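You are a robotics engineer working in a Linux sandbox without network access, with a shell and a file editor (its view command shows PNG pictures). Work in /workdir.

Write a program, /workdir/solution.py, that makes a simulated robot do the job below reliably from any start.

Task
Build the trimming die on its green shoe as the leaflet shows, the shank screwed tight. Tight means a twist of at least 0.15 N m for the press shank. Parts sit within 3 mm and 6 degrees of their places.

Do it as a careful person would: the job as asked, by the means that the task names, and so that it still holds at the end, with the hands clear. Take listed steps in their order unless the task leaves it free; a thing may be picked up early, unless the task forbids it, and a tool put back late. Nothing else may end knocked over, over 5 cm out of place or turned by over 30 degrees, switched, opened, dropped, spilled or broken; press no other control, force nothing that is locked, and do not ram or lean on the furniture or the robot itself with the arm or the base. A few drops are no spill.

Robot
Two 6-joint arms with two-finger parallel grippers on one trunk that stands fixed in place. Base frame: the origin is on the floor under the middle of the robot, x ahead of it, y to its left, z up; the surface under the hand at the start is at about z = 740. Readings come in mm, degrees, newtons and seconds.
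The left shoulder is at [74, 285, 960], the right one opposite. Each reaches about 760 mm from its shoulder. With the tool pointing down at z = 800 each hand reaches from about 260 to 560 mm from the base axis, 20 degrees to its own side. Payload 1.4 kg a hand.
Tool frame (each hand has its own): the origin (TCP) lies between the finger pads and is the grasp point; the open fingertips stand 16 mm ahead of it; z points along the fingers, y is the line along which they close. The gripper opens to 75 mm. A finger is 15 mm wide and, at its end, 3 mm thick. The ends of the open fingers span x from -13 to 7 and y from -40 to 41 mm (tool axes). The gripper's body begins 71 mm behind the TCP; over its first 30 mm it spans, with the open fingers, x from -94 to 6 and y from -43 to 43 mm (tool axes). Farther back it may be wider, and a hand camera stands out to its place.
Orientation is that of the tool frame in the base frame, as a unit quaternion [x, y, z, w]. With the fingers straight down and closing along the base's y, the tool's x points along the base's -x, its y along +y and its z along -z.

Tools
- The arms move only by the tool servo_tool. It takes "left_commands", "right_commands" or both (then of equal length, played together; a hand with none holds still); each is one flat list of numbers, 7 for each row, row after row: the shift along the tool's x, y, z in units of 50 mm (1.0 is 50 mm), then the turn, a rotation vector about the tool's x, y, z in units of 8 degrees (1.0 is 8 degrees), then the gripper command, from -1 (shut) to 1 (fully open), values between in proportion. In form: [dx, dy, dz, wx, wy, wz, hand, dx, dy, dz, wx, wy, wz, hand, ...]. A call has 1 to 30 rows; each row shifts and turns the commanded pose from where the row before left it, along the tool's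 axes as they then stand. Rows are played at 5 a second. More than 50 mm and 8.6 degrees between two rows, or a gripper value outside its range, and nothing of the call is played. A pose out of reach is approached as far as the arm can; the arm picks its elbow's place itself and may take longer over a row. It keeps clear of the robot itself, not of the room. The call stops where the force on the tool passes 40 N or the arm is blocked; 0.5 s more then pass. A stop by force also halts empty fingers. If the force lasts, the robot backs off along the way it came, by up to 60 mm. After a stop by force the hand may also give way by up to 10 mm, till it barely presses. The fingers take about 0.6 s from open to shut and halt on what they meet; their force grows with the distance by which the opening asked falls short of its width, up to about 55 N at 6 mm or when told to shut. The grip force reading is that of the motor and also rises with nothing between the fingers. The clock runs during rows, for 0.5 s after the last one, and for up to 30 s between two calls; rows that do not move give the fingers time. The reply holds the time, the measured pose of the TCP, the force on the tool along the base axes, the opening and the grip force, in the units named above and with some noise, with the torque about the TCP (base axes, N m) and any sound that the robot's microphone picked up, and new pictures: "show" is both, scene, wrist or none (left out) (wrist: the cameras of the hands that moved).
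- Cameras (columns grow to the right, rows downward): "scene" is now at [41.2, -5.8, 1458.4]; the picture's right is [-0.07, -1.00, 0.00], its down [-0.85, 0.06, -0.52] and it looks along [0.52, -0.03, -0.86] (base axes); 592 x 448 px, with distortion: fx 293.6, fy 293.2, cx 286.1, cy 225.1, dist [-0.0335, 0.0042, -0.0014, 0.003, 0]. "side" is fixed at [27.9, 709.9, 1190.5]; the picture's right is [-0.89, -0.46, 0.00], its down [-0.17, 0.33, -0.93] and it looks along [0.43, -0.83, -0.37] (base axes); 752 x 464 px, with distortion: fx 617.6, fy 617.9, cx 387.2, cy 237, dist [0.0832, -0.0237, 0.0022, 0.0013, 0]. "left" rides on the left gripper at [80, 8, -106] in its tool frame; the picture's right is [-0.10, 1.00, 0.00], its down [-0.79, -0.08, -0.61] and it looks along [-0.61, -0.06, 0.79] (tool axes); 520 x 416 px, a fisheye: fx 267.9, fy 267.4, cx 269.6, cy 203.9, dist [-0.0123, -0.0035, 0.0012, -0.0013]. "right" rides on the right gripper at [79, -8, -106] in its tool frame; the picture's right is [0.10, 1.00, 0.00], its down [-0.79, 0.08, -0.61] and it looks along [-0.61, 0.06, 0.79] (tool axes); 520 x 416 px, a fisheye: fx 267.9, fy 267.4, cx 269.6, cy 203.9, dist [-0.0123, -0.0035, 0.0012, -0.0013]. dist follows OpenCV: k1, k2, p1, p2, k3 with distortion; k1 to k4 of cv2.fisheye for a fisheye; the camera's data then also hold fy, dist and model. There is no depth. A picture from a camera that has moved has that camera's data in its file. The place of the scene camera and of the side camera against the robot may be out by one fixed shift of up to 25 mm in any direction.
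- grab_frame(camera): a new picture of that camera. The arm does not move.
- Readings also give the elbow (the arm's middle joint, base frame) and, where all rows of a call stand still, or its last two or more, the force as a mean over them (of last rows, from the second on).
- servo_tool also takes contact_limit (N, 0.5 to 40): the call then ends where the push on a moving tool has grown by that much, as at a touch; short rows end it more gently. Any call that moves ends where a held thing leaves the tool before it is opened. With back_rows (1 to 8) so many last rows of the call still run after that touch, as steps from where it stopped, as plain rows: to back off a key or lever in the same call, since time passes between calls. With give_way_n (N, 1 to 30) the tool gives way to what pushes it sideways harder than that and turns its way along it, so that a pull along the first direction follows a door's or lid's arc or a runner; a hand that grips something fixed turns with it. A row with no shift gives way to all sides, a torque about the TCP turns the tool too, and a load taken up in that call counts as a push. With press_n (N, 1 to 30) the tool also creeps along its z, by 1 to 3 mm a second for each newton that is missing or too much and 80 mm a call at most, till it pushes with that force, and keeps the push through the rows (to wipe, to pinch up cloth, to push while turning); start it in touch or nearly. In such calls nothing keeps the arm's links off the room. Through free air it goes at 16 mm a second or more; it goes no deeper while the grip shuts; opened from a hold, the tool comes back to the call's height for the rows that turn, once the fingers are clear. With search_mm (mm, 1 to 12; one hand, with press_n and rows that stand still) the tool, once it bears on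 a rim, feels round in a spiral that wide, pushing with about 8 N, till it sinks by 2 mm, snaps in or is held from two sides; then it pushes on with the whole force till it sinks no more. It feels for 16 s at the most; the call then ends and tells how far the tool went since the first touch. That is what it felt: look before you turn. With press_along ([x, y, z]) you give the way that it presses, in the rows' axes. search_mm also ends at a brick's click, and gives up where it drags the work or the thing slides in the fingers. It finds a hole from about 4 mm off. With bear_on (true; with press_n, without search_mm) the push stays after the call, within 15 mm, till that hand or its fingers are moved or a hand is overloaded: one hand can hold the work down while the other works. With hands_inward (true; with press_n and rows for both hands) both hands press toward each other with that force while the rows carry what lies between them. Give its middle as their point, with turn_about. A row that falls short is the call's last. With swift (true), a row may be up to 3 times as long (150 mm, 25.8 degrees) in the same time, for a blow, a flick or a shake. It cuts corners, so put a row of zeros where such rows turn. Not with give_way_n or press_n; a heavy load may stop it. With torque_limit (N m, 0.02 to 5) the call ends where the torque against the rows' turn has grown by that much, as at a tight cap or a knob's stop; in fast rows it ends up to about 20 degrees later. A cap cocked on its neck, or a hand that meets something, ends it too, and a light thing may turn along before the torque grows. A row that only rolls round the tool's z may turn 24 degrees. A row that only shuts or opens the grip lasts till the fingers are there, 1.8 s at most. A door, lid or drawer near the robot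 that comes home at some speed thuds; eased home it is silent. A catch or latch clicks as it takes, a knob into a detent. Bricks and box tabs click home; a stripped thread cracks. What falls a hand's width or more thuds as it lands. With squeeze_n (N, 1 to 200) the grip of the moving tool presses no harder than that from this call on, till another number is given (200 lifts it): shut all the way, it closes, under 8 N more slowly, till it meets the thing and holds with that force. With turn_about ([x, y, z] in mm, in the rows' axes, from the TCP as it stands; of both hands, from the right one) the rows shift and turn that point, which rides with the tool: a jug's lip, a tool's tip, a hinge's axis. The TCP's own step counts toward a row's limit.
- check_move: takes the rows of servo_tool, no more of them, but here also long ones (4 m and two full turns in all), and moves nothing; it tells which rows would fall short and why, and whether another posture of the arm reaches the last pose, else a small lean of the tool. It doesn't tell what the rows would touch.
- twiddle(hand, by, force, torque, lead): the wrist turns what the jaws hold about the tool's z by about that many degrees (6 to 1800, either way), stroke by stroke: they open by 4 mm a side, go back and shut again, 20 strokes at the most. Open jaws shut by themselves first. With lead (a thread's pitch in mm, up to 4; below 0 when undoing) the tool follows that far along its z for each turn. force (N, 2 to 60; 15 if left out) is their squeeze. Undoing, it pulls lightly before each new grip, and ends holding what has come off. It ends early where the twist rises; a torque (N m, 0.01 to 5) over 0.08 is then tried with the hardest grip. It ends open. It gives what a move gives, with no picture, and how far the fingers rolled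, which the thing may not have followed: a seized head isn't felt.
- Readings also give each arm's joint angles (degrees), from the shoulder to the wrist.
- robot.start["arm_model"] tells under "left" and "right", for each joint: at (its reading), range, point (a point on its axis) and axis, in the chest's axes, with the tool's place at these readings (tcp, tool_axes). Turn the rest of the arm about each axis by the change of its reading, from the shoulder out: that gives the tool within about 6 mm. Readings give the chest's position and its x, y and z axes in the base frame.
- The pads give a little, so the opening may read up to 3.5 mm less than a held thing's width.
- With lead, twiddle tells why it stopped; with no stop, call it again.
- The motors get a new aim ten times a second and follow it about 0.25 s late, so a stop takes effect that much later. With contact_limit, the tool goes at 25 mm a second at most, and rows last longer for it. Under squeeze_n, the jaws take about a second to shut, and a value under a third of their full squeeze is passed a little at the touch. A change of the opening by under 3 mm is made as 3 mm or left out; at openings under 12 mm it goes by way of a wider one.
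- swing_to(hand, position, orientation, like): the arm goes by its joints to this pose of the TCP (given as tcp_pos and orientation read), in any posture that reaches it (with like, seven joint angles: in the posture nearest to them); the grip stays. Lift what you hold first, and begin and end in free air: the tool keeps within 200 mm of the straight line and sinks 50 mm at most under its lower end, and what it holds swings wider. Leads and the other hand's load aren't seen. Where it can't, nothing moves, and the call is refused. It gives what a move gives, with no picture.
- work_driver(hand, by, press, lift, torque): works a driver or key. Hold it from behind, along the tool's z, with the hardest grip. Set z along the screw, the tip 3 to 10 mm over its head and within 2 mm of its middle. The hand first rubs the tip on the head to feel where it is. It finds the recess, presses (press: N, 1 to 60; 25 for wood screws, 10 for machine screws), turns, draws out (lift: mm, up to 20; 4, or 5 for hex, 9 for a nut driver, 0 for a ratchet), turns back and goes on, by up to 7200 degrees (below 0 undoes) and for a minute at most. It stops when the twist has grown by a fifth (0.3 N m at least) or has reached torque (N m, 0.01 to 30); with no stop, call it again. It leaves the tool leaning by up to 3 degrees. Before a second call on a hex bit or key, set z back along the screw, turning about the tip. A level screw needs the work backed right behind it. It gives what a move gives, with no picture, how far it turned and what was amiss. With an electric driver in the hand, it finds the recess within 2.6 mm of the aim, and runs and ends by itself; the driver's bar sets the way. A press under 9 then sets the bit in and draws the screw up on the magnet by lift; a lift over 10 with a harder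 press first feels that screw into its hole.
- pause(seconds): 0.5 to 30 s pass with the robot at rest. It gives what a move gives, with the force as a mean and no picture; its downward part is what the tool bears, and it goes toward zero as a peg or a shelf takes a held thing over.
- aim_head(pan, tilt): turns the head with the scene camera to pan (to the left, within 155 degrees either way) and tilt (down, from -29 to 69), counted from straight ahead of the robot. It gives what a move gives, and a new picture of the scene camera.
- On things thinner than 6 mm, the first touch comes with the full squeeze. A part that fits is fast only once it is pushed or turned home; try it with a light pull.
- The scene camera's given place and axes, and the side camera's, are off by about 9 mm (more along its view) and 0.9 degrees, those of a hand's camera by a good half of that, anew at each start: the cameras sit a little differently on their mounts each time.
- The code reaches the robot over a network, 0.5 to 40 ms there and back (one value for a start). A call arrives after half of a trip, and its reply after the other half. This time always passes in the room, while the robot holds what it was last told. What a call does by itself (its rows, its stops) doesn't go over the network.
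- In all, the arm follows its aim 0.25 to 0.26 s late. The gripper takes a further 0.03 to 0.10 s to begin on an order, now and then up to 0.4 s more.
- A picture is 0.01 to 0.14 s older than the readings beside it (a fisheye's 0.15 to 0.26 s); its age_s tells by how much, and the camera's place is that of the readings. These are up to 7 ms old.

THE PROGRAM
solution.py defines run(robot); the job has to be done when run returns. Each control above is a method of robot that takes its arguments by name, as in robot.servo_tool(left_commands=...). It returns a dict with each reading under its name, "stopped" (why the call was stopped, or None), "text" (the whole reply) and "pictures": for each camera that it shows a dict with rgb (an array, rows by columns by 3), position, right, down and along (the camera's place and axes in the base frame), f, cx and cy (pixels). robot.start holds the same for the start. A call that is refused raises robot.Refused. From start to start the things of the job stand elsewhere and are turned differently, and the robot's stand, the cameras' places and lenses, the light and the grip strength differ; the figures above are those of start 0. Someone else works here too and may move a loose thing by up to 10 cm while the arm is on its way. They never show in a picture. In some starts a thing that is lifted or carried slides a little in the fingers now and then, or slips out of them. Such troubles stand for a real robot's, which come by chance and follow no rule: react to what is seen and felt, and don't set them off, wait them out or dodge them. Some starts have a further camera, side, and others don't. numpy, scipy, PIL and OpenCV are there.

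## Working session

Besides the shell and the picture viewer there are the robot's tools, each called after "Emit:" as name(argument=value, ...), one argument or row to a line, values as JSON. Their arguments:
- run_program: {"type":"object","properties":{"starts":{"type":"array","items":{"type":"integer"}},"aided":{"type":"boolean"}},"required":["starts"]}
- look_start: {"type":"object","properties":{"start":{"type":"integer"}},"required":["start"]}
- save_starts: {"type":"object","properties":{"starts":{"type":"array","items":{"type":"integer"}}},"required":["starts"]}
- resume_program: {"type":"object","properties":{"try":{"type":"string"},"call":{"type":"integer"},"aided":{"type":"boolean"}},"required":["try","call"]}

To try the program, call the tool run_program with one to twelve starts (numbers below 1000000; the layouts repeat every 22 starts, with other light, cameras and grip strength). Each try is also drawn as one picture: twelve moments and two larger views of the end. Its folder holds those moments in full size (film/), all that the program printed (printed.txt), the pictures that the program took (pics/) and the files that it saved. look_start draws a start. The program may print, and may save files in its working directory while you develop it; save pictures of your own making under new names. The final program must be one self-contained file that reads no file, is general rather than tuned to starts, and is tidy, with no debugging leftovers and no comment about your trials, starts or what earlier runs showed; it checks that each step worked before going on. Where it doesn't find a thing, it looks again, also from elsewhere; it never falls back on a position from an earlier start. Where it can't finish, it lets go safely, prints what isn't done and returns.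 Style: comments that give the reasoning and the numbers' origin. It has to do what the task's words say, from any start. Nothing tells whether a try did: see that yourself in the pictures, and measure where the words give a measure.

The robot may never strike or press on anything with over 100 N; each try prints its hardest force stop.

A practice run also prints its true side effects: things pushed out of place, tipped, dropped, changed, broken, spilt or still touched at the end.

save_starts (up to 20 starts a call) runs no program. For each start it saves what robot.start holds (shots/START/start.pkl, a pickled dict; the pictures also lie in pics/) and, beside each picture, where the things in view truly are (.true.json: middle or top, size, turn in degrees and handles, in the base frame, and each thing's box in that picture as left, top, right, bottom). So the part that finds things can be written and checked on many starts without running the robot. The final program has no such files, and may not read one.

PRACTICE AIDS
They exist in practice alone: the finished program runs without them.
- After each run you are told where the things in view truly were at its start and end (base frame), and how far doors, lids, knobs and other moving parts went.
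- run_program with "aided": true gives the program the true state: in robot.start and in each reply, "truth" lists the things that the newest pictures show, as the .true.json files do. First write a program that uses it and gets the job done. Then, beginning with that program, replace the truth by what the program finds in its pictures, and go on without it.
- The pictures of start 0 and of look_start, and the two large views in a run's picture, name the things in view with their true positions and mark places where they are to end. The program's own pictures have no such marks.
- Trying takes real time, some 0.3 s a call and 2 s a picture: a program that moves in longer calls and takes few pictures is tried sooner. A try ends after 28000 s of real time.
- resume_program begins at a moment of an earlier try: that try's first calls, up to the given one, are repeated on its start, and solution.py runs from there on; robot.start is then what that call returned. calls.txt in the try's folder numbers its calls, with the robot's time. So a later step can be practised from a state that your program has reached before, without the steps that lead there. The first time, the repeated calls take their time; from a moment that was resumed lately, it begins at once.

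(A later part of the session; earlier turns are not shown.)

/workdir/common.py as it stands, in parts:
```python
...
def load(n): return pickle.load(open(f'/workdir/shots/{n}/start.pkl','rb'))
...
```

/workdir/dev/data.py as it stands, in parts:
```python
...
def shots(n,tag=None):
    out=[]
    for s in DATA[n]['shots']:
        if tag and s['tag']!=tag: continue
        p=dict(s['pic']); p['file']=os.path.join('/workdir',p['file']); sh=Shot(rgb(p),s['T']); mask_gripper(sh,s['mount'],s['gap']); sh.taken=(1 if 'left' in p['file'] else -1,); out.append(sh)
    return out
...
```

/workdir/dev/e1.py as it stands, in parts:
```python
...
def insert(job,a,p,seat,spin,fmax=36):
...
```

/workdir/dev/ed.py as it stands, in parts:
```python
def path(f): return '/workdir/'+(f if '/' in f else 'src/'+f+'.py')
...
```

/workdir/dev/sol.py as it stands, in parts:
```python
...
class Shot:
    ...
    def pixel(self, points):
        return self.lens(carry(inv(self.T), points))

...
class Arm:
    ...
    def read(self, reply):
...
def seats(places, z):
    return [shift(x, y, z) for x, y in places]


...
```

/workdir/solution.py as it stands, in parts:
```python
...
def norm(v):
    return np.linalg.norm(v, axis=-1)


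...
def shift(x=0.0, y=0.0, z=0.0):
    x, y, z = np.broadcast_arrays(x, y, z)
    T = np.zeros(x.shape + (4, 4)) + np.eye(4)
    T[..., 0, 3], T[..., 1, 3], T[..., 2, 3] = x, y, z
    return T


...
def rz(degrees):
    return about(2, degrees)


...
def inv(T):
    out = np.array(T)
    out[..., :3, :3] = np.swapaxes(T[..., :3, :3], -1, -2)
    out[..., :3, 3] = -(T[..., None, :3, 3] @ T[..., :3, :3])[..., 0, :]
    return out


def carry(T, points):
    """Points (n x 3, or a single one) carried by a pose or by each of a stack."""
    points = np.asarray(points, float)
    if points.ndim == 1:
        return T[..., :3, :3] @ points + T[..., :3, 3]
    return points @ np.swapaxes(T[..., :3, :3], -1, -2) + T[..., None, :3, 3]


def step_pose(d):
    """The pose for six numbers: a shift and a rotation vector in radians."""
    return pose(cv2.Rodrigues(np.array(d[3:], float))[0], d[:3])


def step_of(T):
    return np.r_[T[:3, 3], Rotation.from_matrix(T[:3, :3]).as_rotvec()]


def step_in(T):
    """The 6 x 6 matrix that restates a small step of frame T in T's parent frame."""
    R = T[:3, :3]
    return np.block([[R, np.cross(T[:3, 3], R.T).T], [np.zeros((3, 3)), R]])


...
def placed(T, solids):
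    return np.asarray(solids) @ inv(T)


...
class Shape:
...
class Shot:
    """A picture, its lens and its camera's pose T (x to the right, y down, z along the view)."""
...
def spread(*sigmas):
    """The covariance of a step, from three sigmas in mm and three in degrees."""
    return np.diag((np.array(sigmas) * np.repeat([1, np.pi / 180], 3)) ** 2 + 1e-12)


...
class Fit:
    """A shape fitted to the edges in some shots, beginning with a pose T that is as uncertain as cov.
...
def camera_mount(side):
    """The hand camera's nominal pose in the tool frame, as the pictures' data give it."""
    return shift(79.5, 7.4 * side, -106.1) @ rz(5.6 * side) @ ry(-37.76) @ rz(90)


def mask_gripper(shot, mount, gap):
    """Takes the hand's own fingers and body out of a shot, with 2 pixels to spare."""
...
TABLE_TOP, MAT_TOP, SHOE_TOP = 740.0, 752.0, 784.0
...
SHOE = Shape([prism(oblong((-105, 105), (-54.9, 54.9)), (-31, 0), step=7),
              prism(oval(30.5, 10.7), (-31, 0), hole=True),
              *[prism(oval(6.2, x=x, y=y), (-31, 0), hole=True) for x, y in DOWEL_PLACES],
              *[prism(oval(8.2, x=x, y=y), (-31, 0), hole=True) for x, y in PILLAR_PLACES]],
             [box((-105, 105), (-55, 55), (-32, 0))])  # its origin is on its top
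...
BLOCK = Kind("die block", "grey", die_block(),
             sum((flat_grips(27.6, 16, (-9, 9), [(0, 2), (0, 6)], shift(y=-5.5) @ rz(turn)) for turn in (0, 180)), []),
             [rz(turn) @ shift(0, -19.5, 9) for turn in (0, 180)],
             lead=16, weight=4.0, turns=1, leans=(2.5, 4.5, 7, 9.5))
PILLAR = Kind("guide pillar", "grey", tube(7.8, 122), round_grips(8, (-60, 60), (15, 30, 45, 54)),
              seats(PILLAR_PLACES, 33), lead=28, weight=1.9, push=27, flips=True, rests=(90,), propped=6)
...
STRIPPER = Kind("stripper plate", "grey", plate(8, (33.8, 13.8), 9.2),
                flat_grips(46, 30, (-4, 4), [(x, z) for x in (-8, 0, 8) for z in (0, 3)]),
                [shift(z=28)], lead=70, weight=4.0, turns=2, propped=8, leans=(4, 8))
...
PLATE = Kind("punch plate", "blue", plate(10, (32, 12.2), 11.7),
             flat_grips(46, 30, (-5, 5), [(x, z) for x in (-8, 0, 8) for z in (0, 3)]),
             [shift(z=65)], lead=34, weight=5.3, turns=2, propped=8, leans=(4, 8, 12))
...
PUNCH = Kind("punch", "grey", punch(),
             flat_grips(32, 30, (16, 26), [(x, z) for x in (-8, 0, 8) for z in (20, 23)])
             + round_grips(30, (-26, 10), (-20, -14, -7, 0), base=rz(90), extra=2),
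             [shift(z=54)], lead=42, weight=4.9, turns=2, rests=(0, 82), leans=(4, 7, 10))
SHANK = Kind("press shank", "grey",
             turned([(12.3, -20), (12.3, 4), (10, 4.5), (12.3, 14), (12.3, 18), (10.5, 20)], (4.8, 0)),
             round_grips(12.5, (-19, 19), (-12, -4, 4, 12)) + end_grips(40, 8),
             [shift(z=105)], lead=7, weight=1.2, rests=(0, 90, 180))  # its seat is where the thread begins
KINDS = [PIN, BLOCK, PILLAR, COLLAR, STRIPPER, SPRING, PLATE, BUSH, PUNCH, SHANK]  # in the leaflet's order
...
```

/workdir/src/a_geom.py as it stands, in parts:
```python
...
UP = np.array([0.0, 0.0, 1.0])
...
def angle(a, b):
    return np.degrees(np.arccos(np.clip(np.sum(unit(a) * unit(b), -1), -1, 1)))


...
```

```bash
cd /workdir && cat > dev/measure.py <<'E'
"""Plate, punch and shank against their places, from a try's last pictures (camera posed on shoe, blocks, stripper)."""
import sys,glob,os,json
sys.path.insert(0,'/workdir')
from solution import *
shoes={1024:(530,30,-90),1025:(480,30,-90),1026:(484,63,83),1027:(480,-69,-90),1028:(581,-70,-90),1029:(530,-20,-90),1030:(474,59,-90),1031:(483,-89,71),1032:(481,39,-90),1033:(530,130,-90),1034:(521,-49,103),1035:(529,-40,90),1036:(577,50,-90),1037:(530,130,-90),1038:(427,19,-74),1039:(530,130,-90),1040:(480,-20,-90),1041:(480,81,-90),1042:(480,130,-90),1043:(514,-66,89),1044:(480,80,-90),1045:(473,60,99)}
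items=[(None,SHOE,np.eye(4))]+[(k,k.shape,s@shift(z=-5*(k is SHANK))) for k in KINDS for s in k.seats]
def joined(its):
    E=[]
    for _,sh,T in its:
        e=sh.edges.copy(); e[:,:3]=carry(T,e[:,:3])
        for a in (3,6,9): e[:,a:a+3]=e[:,a:a+3]@T[:3,:3].T
        E.append(e)
    return Shape(E,np.concatenate([placed(T,sh.solids) for _,sh,T in its]))
whole=joined(items); lowk=(None,BLOCK,STRIPPER,PILLAR)
low=joined([i for i in items if i[0] in lowk]); rest=joined([i for i in items if i[0] not in lowk])
for n,(x,y,a) in shoes.items():
    d=glob.glob(f'/workdir/runs/04[12]_start{n}')[0]; S=shift(x,y,SHOE_TOP)@rz(a); shots=[]; sc=[]
    for p in sorted(glob.glob(d+'/pics/*.png'),key=lambda p:int(os.path.basename(p).split('_')[0]))[-2:]:
        pic=json.load(open(p[:-3]+'json')); pic['rgb']=cv2.imread(p)[...,::-1].copy()
        s=Shot(pic); mask_gripper(s,camera_mount(1 if 'left' in p else -1),75); T0=inv(S)@s.T
        rng=np.random.default_rng(0); best=(0,T0)
        for k in range(14):
            s.T=T0@step_pose(rng.normal(size=6)*(4,4,4,.04,.04,.04)*(k>0))
            for mm,deg in((5,1.5),(4,1)):
                R=step_in(s.T); f=Fit([s],whole,np.eye(4),R@spread(mm,mm,mm,deg,deg,deg)@R.T); s.T=inv(f.T)@s.T
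            if f.score>best[0]: best=(f.score,s.T)
            if best[0]>.5: break
        s.T=best[1]; f=Fit([s],low,np.eye(4),spread(1,1,1,.6,.6,.6),rest.solids); s.T=inv(f.T)@s.T
        sc.append(round(best[0],2))
        if best[0]>.35: shots.append(s)
    out=''
    for k in (PLATE,PUNCH,SHANK):
        T=next(i[2] for i in items if i[0] is k)
        f=Fit(shots,k.shape,T,spread(2,2,2,1,1,3),joined([i for i in items if i[0] is not k]).solids); m=step_of(inv(T)@f.T)
        out+=f' | {k.name.split()[-1]} {norm(m[:3]):.1f}mm (z{m[2]:+.1f}) {np.degrees(norm(m[3:5] if k.round else m[3:])):.1f}° s{f.score:.2f}'
    print(n,*sc,out,flush=True)
E
timeout 560 python3 dev/measure.py; cat runs/04[12]_*/printed.txt | sort | uniq -c
```

```text
1024 0.56 0.54  | plate 1.5mm (z+1.5) 0.9° s0.71 | punch 1.5mm (z+1.3) 1.4° s0.70 | shank 3.4mm (z+3.1) 0.8° s0.44
1025 0.51 0.53  | plate 1.0mm (z+0.7) 0.8° s0.70 | punch 2.5mm (z+1.6) 0.5° s0.77 | shank 2.9mm (z+2.5) 0.2° s0.48
1026 0.5 0.51  | plate 1.1mm (z+0.8) 0.6° s0.73 | punch 2.0mm (z+1.5) 1.0° s0.68 | shank 1.4mm (z+1.1) 0.3° s0.44
1027 0.57 0.52  | plate 1.3mm (z+0.9) 1.6° s0.63 | punch 1.2mm (z+0.8) 1.4° s0.61 | shank 1.4mm (z+0.2) 0.6° s0.35
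1028 0.58 0.49  | plate 1.8mm (z+1.7) 0.8° s0.71 | punch 2.8mm (z+2.6) 0.5° s0.84 | shank 3.8mm (z+3.6) 1.1° s0.52
1029 0.6 0.51  | plate 1.7mm (z+1.5) 1.2° s0.67 | punch 2.8mm (z+2.6) 2.2° s0.73 | shank 2.4mm (z+2.3) 1.1° s0.38
1030 0.6 0.59  | plate 0.6mm (z-0.4) 0.5° s0.75 | punch 1.2mm (z+0.3) 2.1° s0.73 | shank 0.6mm (z-0.0) 0.8° s0.51
1031 0.55 0.49  | plate 1.1mm (z+1.0) 2.6° s0.65 | punch 1.4mm (z+1.3) 1.3° s0.71 | shank 2.4mm (z+2.4) 0.8° s0.49
1032 0.55 0.53  | plate 1.7mm (z+1.6) 2.9° s0.74 | punch 1.4mm (z-0.1) 1.2° s0.54 | shank 2.3mm (z+2.1) 0.6° s0.49
1033 0.58 0.54  | plate 3.6mm (z+3.1) 2.4° s0.62 | punch 2.9mm (z+1.3) 2.0° s0.65 | shank 3.5mm (z+2.4) 1.4° s0.37
1034 0.51 0.52  | plate 2.0mm (z+1.8) 3.5° s0.55 | punch 2.5mm (z+1.6) 1.9° s0.71 | shank 3.8mm (z+3.1) 0.5° s0.54
1035 0.54 0.43  | plate 1.5mm (z+1.4) 1.4° s0.68 | punch 2.2mm (z+1.1) 2.2° s0.70 | shank 3.1mm (z+2.7) 1.1° s0.48
1036 0.55 0.55  | plate 1.4mm (z+1.3) 2.3° s0.63 | punch 1.5mm (z+1.3) 2.0° s0.76 | shank 3.3mm (z+3.2) 0.8° s0.49
1037 0.52 0.51  | plate 0.7mm (z+0.6) 0.6° s0.74 | punch 1.8mm (z+1.7) 1.0° s0.65 | shank 2.0mm (z+1.9) 0.7° s0.48
1038 0.52 0.5  | plate 2.9mm (z+2.7) 2.1° s0.61 | punch 3.3mm (z+3.0) 1.0° s0.69 | shank 4.2mm (z+3.9) 1.2° s0.39
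1039 0.51 0.49  | plate 0.8mm (z+0.6) 2.6° s0.62 | punch 0.7mm (z-0.1) 2.1° s0.61 | shank 0.6mm (z+0.5) 1.3° s0.36
1040 0.52 0.54  | plate 1.5mm (z+1.2) 0.4° s0.62 | punch 1.5mm (z+1.3) 2.0° s0.64 | shank 3.4mm (z+3.3) 1.4° s0.51
1041 0.54 0.55  | plate 0.7mm (z-0.6) 0.9° s0.70 | punch 1.3mm (z-0.6) 2.3° s0.64 | shank 0.6mm (z-0.2) 0.2° s0.49
1042 0.57 0.53  | plate 1.6mm (z+1.3) 1.7° s0.70 | punch 1.3mm (z+1.3) 1.2° s0.65 | shank 2.0mm (z+2.0) 0.8° s0.57
1043 0.57 0.5  | plate 0.9mm (z+0.7) 0.8° s0.67 | punch 1.8mm (z+1.6) 1.8° s0.70 | shank 2.3mm (z+1.9) 2.0° s0.48
1044 0.56 0.54  | plate 2.5mm (z+2.3) 3.3° s0.70 | punch 1.1mm (z-0.3) 1.9° s0.65 | shank 2.2mm (z+1.8) 2.3° s0.35
1045 0.49 0.47  | plate 2.5mm (z+2.0) 1.7° s0.60 | punch 1.9mm (z+1.6) 1.4° s0.64 | shank 4.0mm (z+3.9) 0.6° s0.41
     22 The die is built and its shank is tight.
```

```bash
cd /workdir && python3 - <<'E'
s=open('dev/measure.py').read()
head=s[:s.index("for n,(x,y,a) in shoes.items():")]
open('dev/measure2.py','w').write(head+'''
ref=joined([i for i in items if i[0] not in (PUNCH,SHANK)]); top=joined([i for i in items if i[0] in (PUNCH,SHANK)])
def posed(p,S):
    pic=json.load(open(p[:-3]+'json')); pic['rgb']=cv2.imread(p)[...,::-1].copy()
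    s=Shot(pic); mask_gripper(s,camera_mount(1 if 'left' in p else -1),75); T0=inv(S)@s.T
    rng=np.random.default_rng(0); best=(0,T0)
    for k in range(14):
        s.T=T0@step_pose(rng.normal(size=6)*(4,4,4,.04,.04,.04)*(k>0))
        for mm,deg in((5,1.5),(4,1)):
            R=step_in(s.T); f=Fit([s],ref,np.eye(4),R@spread(mm,mm,mm,deg,deg,deg)@R.T,top.solids); s.T=inv(f.T)@s.T
        if f.score>best[0]: best=(f.score,s.T)
        if best[0]>.5: break
    s.T=best[1]
    # then on the plate alone, so that punch and shank are measured against it
    P=PLATE.seats[0]; f=Fit([s],PLATE.shape,P,spread(1,1,1,.3,.3,2),joined([i for i in items if i[0] is not PLATE]).solids)
    s.plate=step_of(inv(P)@f.T); s.T=P@inv(f.T)@s.T
    return s
def off(shots,k,heights=(0,)):
    T=next(i[2] for i in items if i[0] is k)
    f=max((Fit(shots,k.shape,T@shift(z=h),spread(1.5,1.5,2,1,1,3),joined([i for i in items if i[0] is not k]).solids) for h in heights),key=lambda f:f.score)
    m=step_of(inv(T)@f.T)
    return f'xy{norm(m[:2]):.1f} z{m[2]:+.1f} {np.degrees(norm(m[3:5] if k.round else m[3:])):.1f}°'
for n,(x,y,a) in list(shoes.items())[int(sys.argv[1])::2]:
    d=glob.glob(f'/workdir/runs/04[12]_start{n}')[0]; S=shift(x,y,SHOE_TOP)@rz(a)
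    num=lambda p:int(os.path.basename(p).split('_')[0]); pics=sorted(glob.glob(d+'/pics/*.png'),key=num)
    shots=[posed(p,S) for p in pics[-2:]]
    tail=pics[-26:]; k=np.argmax(np.diff([num(p) for p in tail]))   # the strokes take no pictures
    pl=np.mean([s.plate for s in shots],0)
    print(n,f'plate {norm(pl[:3]):.1f}mm {np.degrees(norm(pl[3:])):.1f}° | punch',off(shots,PUNCH,(0,3)),'| shank',off(shots,SHANK,(0,3,6)),'| before screwing',off([posed(tail[k-1],S)],SHANK,(0,3,6)),flush=True)
''')
E
(OMP_NUM_THREADS=1 timeout 560 python3 dev/measure2.py 0 > tmp/m0.txt & OMP_NUM_THREADS=1 timeout 560 python3 dev/measure2.py 1 > tmp/m1.txt; wait); sort tmp/m0.txt tmp/m1.txt
```

```text
1024 plate 0.4mm 0.2° | punch xy0.8 z-0.1 1.2° | shank xy1.5 z+1.4 0.9° | before screwing xy2.3 z+9.5 0.2°
1025 plate 0.6mm 0.1° | punch xy0.8 z+1.5 1.4° | shank xy0.6 z+2.5 0.9° | before screwing xy2.8 z+7.8 1.9°
1026 plate 0.8mm 0.3° | punch xy0.2 z-0.2 1.0° | shank xy0.7 z+1.6 0.8° | before screwing xy3.7 z+6.6 2.0°
1027 plate 0.7mm 0.2° | punch xy0.6 z-0.1 2.5° | shank xy0.1 z+1.1 0.6° | before screwing xy1.9 z+9.3 0.1°
1028 plate 0.0mm 0.3° | punch xy0.1 z+1.1 1.6° | shank xy0.6 z+1.3 0.7° | before screwing xy3.2 z+8.3 1.2°
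1029 plate 0.4mm 0.1° | punch xy0.4 z+0.3 2.0° | shank xy0.3 z+1.2 0.5° | before screwing xy2.9 z+9.7 0.4°
1030 plate 0.7mm 0.3° | punch xy0.4 z+0.1 1.2° | shank xy0.7 z+0.4 1.0° | before screwing xy3.0 z+9.4 0.9°
1031 plate 0.5mm 0.3° | punch xy0.4 z+0.1 1.6° | shank xy0.1 z+1.1 0.2° | before screwing xy3.1 z+8.4 1.1°
1032 plate 0.5mm 0.3° | punch xy1.0 z+0.5 1.3° | shank xy1.1 z+1.3 0.7° | before screwing xy3.5 z+9.9 0.9°
1033 plate 0.8mm 0.3° | punch xy0.9 z-0.9 0.8° | shank xy1.0 z-0.4 1.1° | before screwing xy2.5 z+6.9 1.1°
1034 plate 1.0mm 0.1° | punch xy0.6 z+0.5 1.9° | shank xy0.4 z+1.4 1.2° | before screwing xy3.0 z+8.7 0.8°
1035 plate 0.6mm 0.4° | punch xy0.4 z+0.4 2.6° | shank xy0.9 z+0.6 2.9° | before screwing xy3.3 z+8.8 0.3°
1036 plate 0.6mm 0.4° | punch xy0.4 z-0.1 2.0° | shank xy0.5 z+0.7 0.7° | before screwing xy2.6 z+10.7 0.9°
1037 plate 0.7mm 0.1° | punch xy0.2 z+0.4 1.0° | shank xy0.5 z+0.7 0.7° | before screwing xy3.4 z+8.7 1.0°
1038 plate 0.7mm 0.1° | punch xy0.6 z-0.2 0.8° | shank xy0.7 z+1.1 1.1° | before screwing xy5.1 z+8.5 2.1°
1039 plate 0.4mm 0.4° | punch xy1.1 z-0.7 0.9° | shank xy1.0 z-0.3 0.9° | before screwing xy4.1 z+8.8 1.2°
1040 plate 0.6mm 0.2° | punch xy0.3 z-0.1 1.8° | shank xy0.8 z+1.4 1.3° | before screwing xy2.9 z+8.3 1.5°
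1041 plate 0.5mm 0.2° | punch xy0.3 z-0.2 1.5° | shank xy0.2 z+0.1 0.1° | before screwing xy4.3 z+8.3 1.6°
1042 plate 0.8mm 0.2° | punch xy0.3 z-0.2 1.6° | shank xy0.4 z+1.0 2.3° | before screwing xy0.0 z+0.0 0.0°
1043 plate 0.2mm 0.3° | punch xy0.3 z+0.2 1.8° | shank xy0.5 z+0.9 2.6° | before screwing xy2.5 z+10.5 0.6°
1044 plate 0.6mm 0.3° | punch xy0.4 z+1.0 1.6° | shank xy0.8 z+1.0 0.6° | before screwing xy0.0 z+0.0 0.0°
1045 plate 0.6mm 0.1° | punch xy0.9 z-0.4 0.6° | shank xy2.0 z+2.5 0.3° | before screwing xy2.9 z+9.6 1.0°
```

```bash
cd /workdir && python3 - <<'E'
s=open('dev/measure2.py').read()
head=s[:s.index("for n,(x,y,a) in list(")]
open('dev/measure3.py','w').write(head+'''
rows=[]
for n in (1045,1025,1041):
    x,y,a=shoes[n]; d=glob.glob(f'/workdir/runs/04[12]_start{n}')[0]; S=shift(x,y,SHOE_TOP)@rz(a)
    num=lambda p:int(os.path.basename(p).split('_')[0]); pics=sorted(glob.glob(d+'/pics/*.png'),key=num)
    tail=pics[-20:]; k=np.argmax(np.diff([num(p) for p in tail])); print(n,[num(p) for p in tail])
    tiles=[]
    for p in [tail[k-1]]+tail[k+1:]:
        s=posed(p,S); P=PUNCH.seats[0]
        f=Fit([s],PUNCH.shape,P,spread(1.5,1.5,.1,.3,.3,4),joined([i for i in items if i[0] is not PUNCH]).solids); s.T=P@inv(f.T)@s.T
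        T=items[-1][2]; B=joined(items[:-1]).solids
        g=max((Fit([s],SHANK.shape,T@shift(z=h),spread(.1,.1,2,.2,.2,.1),B) for h in (0,3,6,9)),key=lambda f:f.score)
        print('  ',os.path.basename(p),f'slant {angle(s.T[:3,3]-T[:3,3],UP):.0f} shank over punch {(g.T-T)[2,3]:+.1f} score {f.score:.2f} {g.score:.2f}')
        if angle(s.T[:3,3]-T[:3,3],UP)>30:
            c=cv2.getRectSubPix(s.rgb[...,::-1].copy(),(100,100),tuple(map(float,s.pixel(T[None,:3,3]-8*UP)[0]))); c=cv2.resize((255*(c/255.)**.7).astype(np.uint8),(300,300),interpolation=cv2.INTER_CUBIC)
            cv2.putText(c,f'{n}:{num(p)}',(3,16),0,.55,(0,0,255),2); tiles.append(c)
    rows.append(np.hstack((tiles+[0*tiles[0]]*5)[:5]))
cv2.imwrite('/workdir/tmp/a.png',np.vstack(rows))
''')
E
timeout 560 python3 dev/measure3.py; for n in 1042 1044; do ls runs/042_start$n/pics | grep png | tail -32 | tr '\n' ' ' | sed 's/.png//g'; echo; done
```

```text
1045 [585, 591, 611, 613, 616, 622, 634, 637, 640, 650, 661, 663, 667, 720, 722, 724, 736, 738, 740, 743]
   663_right.png slant 42 shank over punch +6.7 score 0.77 0.46
   720_left.png slant 25 shank over punch -0.5 score 0.68 0.49
   722_left.png slant 49 shank over punch +1.9 score 0.79 0.40
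   724_left.png slant 72 shank over punch +1.2 score 0.60 0.28
   736_left.png slant 25 shank over punch +1.0 score 0.66 0.41
   738_left.png slant 49 shank over punch +1.9 score 0.79 0.40
   740_left.png slant 23 shank over punch +2.9 score 0.66 0.44
   743_left.png slant 47 shank over punch +1.0 score 0.69 0.41
1025 [638, 640, 643, 650, 656, 659, 666, 675, 677, 680, 738, 740, 742, 753, 756, 758, 760, 763, 774, 776]
   677_right.png slant 44 shank over punch +6.4 score 0.81 0.40
   738_left.png slant 23 shank over punch +1.7 score 0.66 0.55
   740_left.png slant 45 shank over punch +1.5 score 0.70 0.45
   742_left.png slant 74 shank over punch +1.0 score 0.78 0.39
   753_left.png slant 23 shank over punch +4.7 score 0.62 0.59
   756_left.png slant 44 shank over punch +1.9 score 0.73 0.44
   758_left.png slant 24 shank over punch +1.0 score 0.77 0.49
   760_left.png slant 48 shank over punch +1.3 score 0.65 0.46
   763_left.png slant 44 shank over punch +1.0 score 0.69 0.45
   774_left.png slant 25 shank over punch +0.6 score 0.66 0.55
   776_left.png slant 46 shank over punch +2.0 score 0.83 0.46
1041 [637, 641, 647, 658, 660, 662, 669, 681, 683, 685, 739, 741, 743, 754, 757, 759, 771, 774, 776, 779]
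   683_left.png slant 43 shank over punch +6.0 score 0.81 0.50
   739_left.png slant 25 shank over punch +0.2 score 0.77 0.53
   741_left.png slant 45 shank over punch +1.9 score 0.73 0.48
   743_left.png slant 73 shank over punch +1.3 score 0.77 0.43
   754_left.png slant 26 shank over punch -1.1 score 0.69 0.54
   757_left.png slant 45 shank over punch +1.9 score 0.71 0.44
   759_left.png slant 73 shank over punch +1.2 score 0.73 0.47
   771_left.png slant 25 shank over punch +0.1 score 0.72 0.53
   774_left.png slant 45 shank over punch +1.7 score 0.67 0.49
   776_left.png slant 24 shank over punch +0.4 score 0.74 0.48
   779_left.png slant 47 shank over punch +0.5 score 0.67 0.54
542_left 560_left 562_left 565_right 573_right 591_right 593_right 597_left 603_left 615_left 617_left 620_right 631_right 703_right 709_right 711_right 713_right 715_right 717_right 719_right 721_right 730_right 772_right 775_right 778_left 827_left 829_left 831_left 845_left 847_left 849_left 852_left 
563_right 566_left 586_left 588_left 590_left 596_left 608_left 610_left 613_right 619_right 687_right 693_right 695_right 697_right 699_right 701_right 703_right 707_left 714_left 720_left 723_left 730_left 765_left 767_left 769_left 819_left 821_left 823_left 834_left 837_left 839_left 841_left 
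```

View /workdir/tmp/a.png

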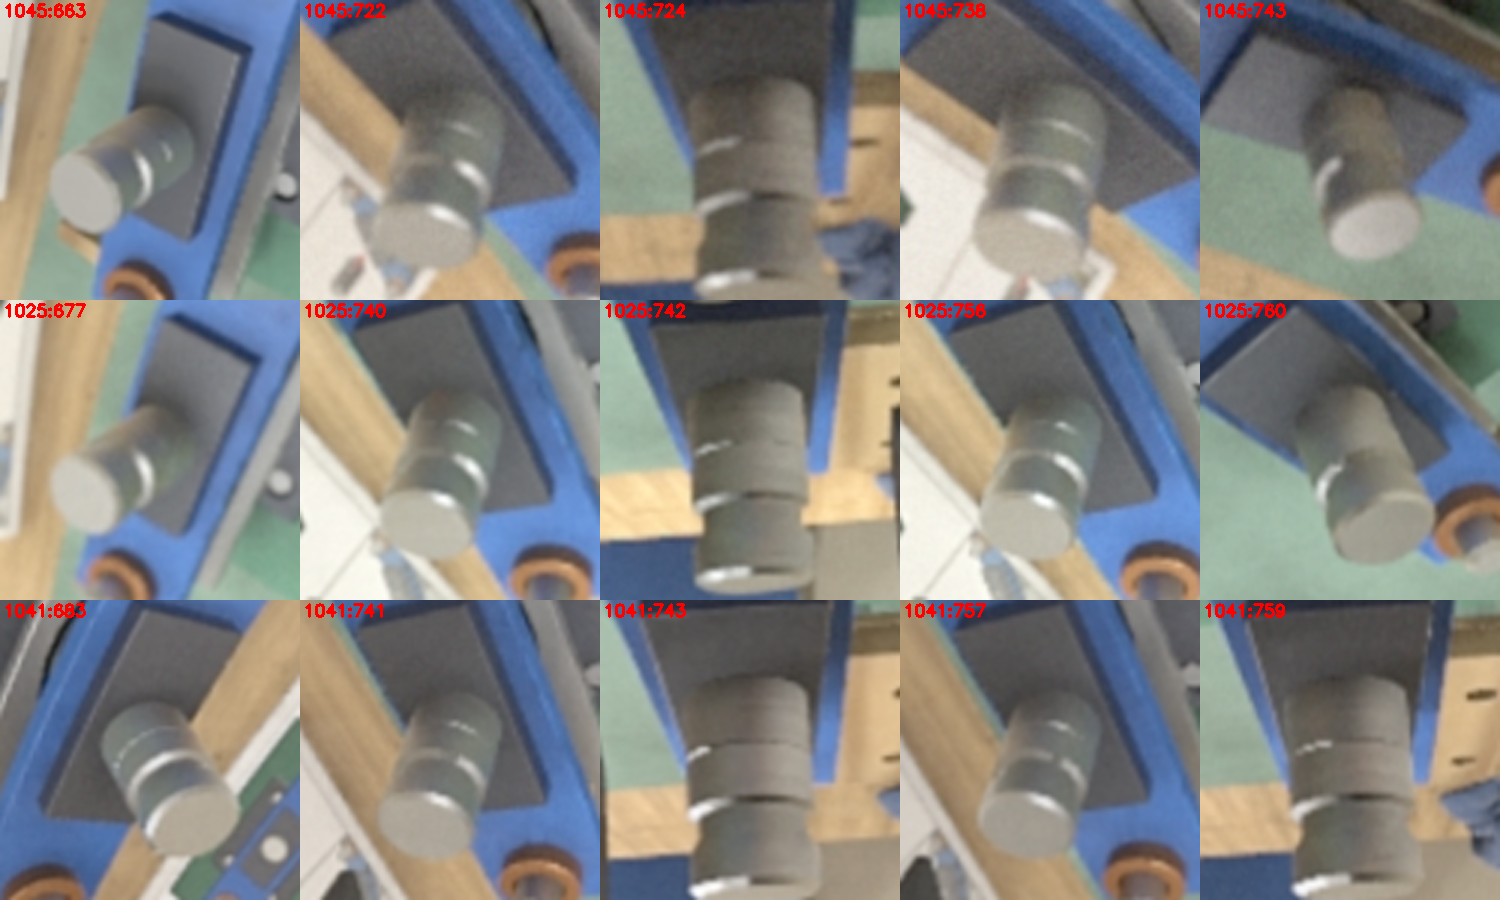

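```bash
cd /workdir && python3 - <<'E'
import glob,os,cv2,numpy as np
rows=[]
num=lambda p:int(os.path.basename(p).split('_')[0])
for d in sorted(glob.glob('runs/04[12]_*')):
    pics=sorted(glob.glob(d+'/pics/*.png'),key=num); g=np.diff([num(p) for p in pics])
    big=[k for k in range(len(g)) if g[k]>=44]
    print(d[-4:],[(num(pics[k]),int(g[k])) for k in big])
    for k in big[:-1]:
        ims=[cv2.resize(cv2.imread(pics[j]),(260,208)) for j in (k,k+1,k+2)]
        cv2.putText(ims[0],f'{d[-4:]} {num(pics[k])}+{g[k]}',(3,16),0,0.6,(0,0,255),2); rows.append(np.hstack(ims))
if len(rows)%2: rows.append(0*rows[0])
cv2.imwrite('tmp/a.png',np.vstack([np.hstack(rows[i:i+2]) for i in range(0,len(rows),2)]))
E
cmp solution.py runs/042_start1045/solution.py && cmp solution.py runs/041_start1024/solution.py && echo "final file is the one tried"; grep -n "^import\|^from" solution.py
```

```text
1024 [(103, 69), (793, 55)]
1025 [(680, 58)]
1026 [(655, 50)]
1027 [(168, 49), (690, 55)]
1028 [(311, 95), (432, 51), (969, 60)]
1029 [(522, 48), (790, 58)]
1030 [(644, 50)]
1031 [(632, 49)]
1032 [(204, 65), (850, 49)]
1033 [(98, 50), (263, 68), (714, 52)]
1034 [(679, 67)]
1035 [(637, 54)]
1036 [(138, 51), (201, 49), (847, 59)]
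1037 [(741, 54)]
1038 [(290, 46), (495, 52), (714, 51)]
1039 [(222, 64), (690, 50)]
1040 [(664, 58)]
1041 [(685, 54)]
1042 [(631, 72), (778, 49)]
1043 [(656, 61)]
1044 [(619, 68), (769, 50)]
1045 [(235, 74), (667, 53)]
final file is the one tried
13:import math
14:from collections import namedtuple
15:from contextlib import suppress
17:import cv2
18:import numpy as np
19:from scipy.spatial import ConvexHull
20:from scipy.spatial.transform import Rotation
```

View /workdir/tmp/a.png

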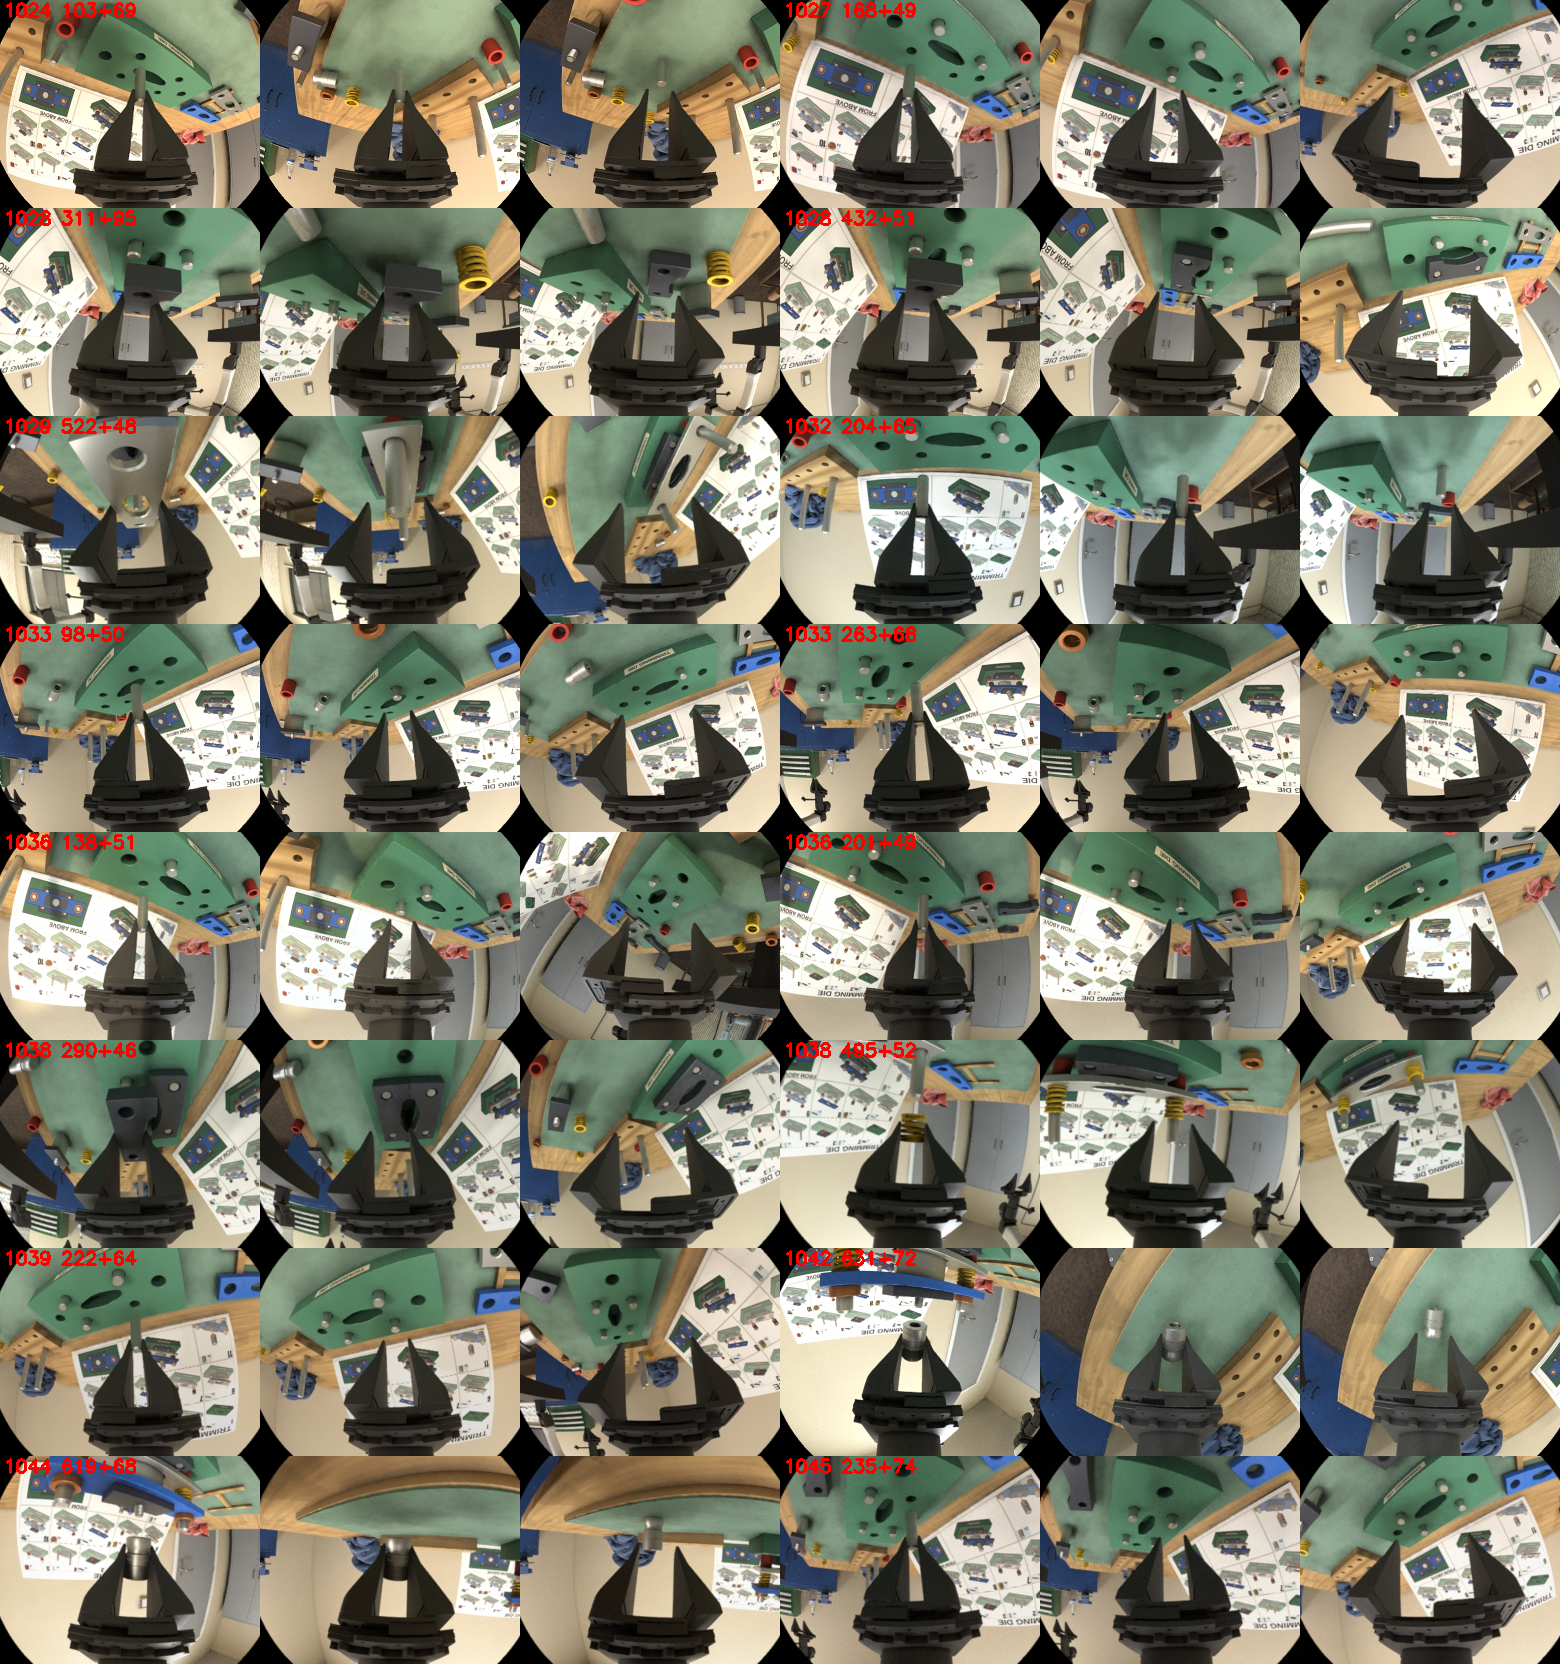

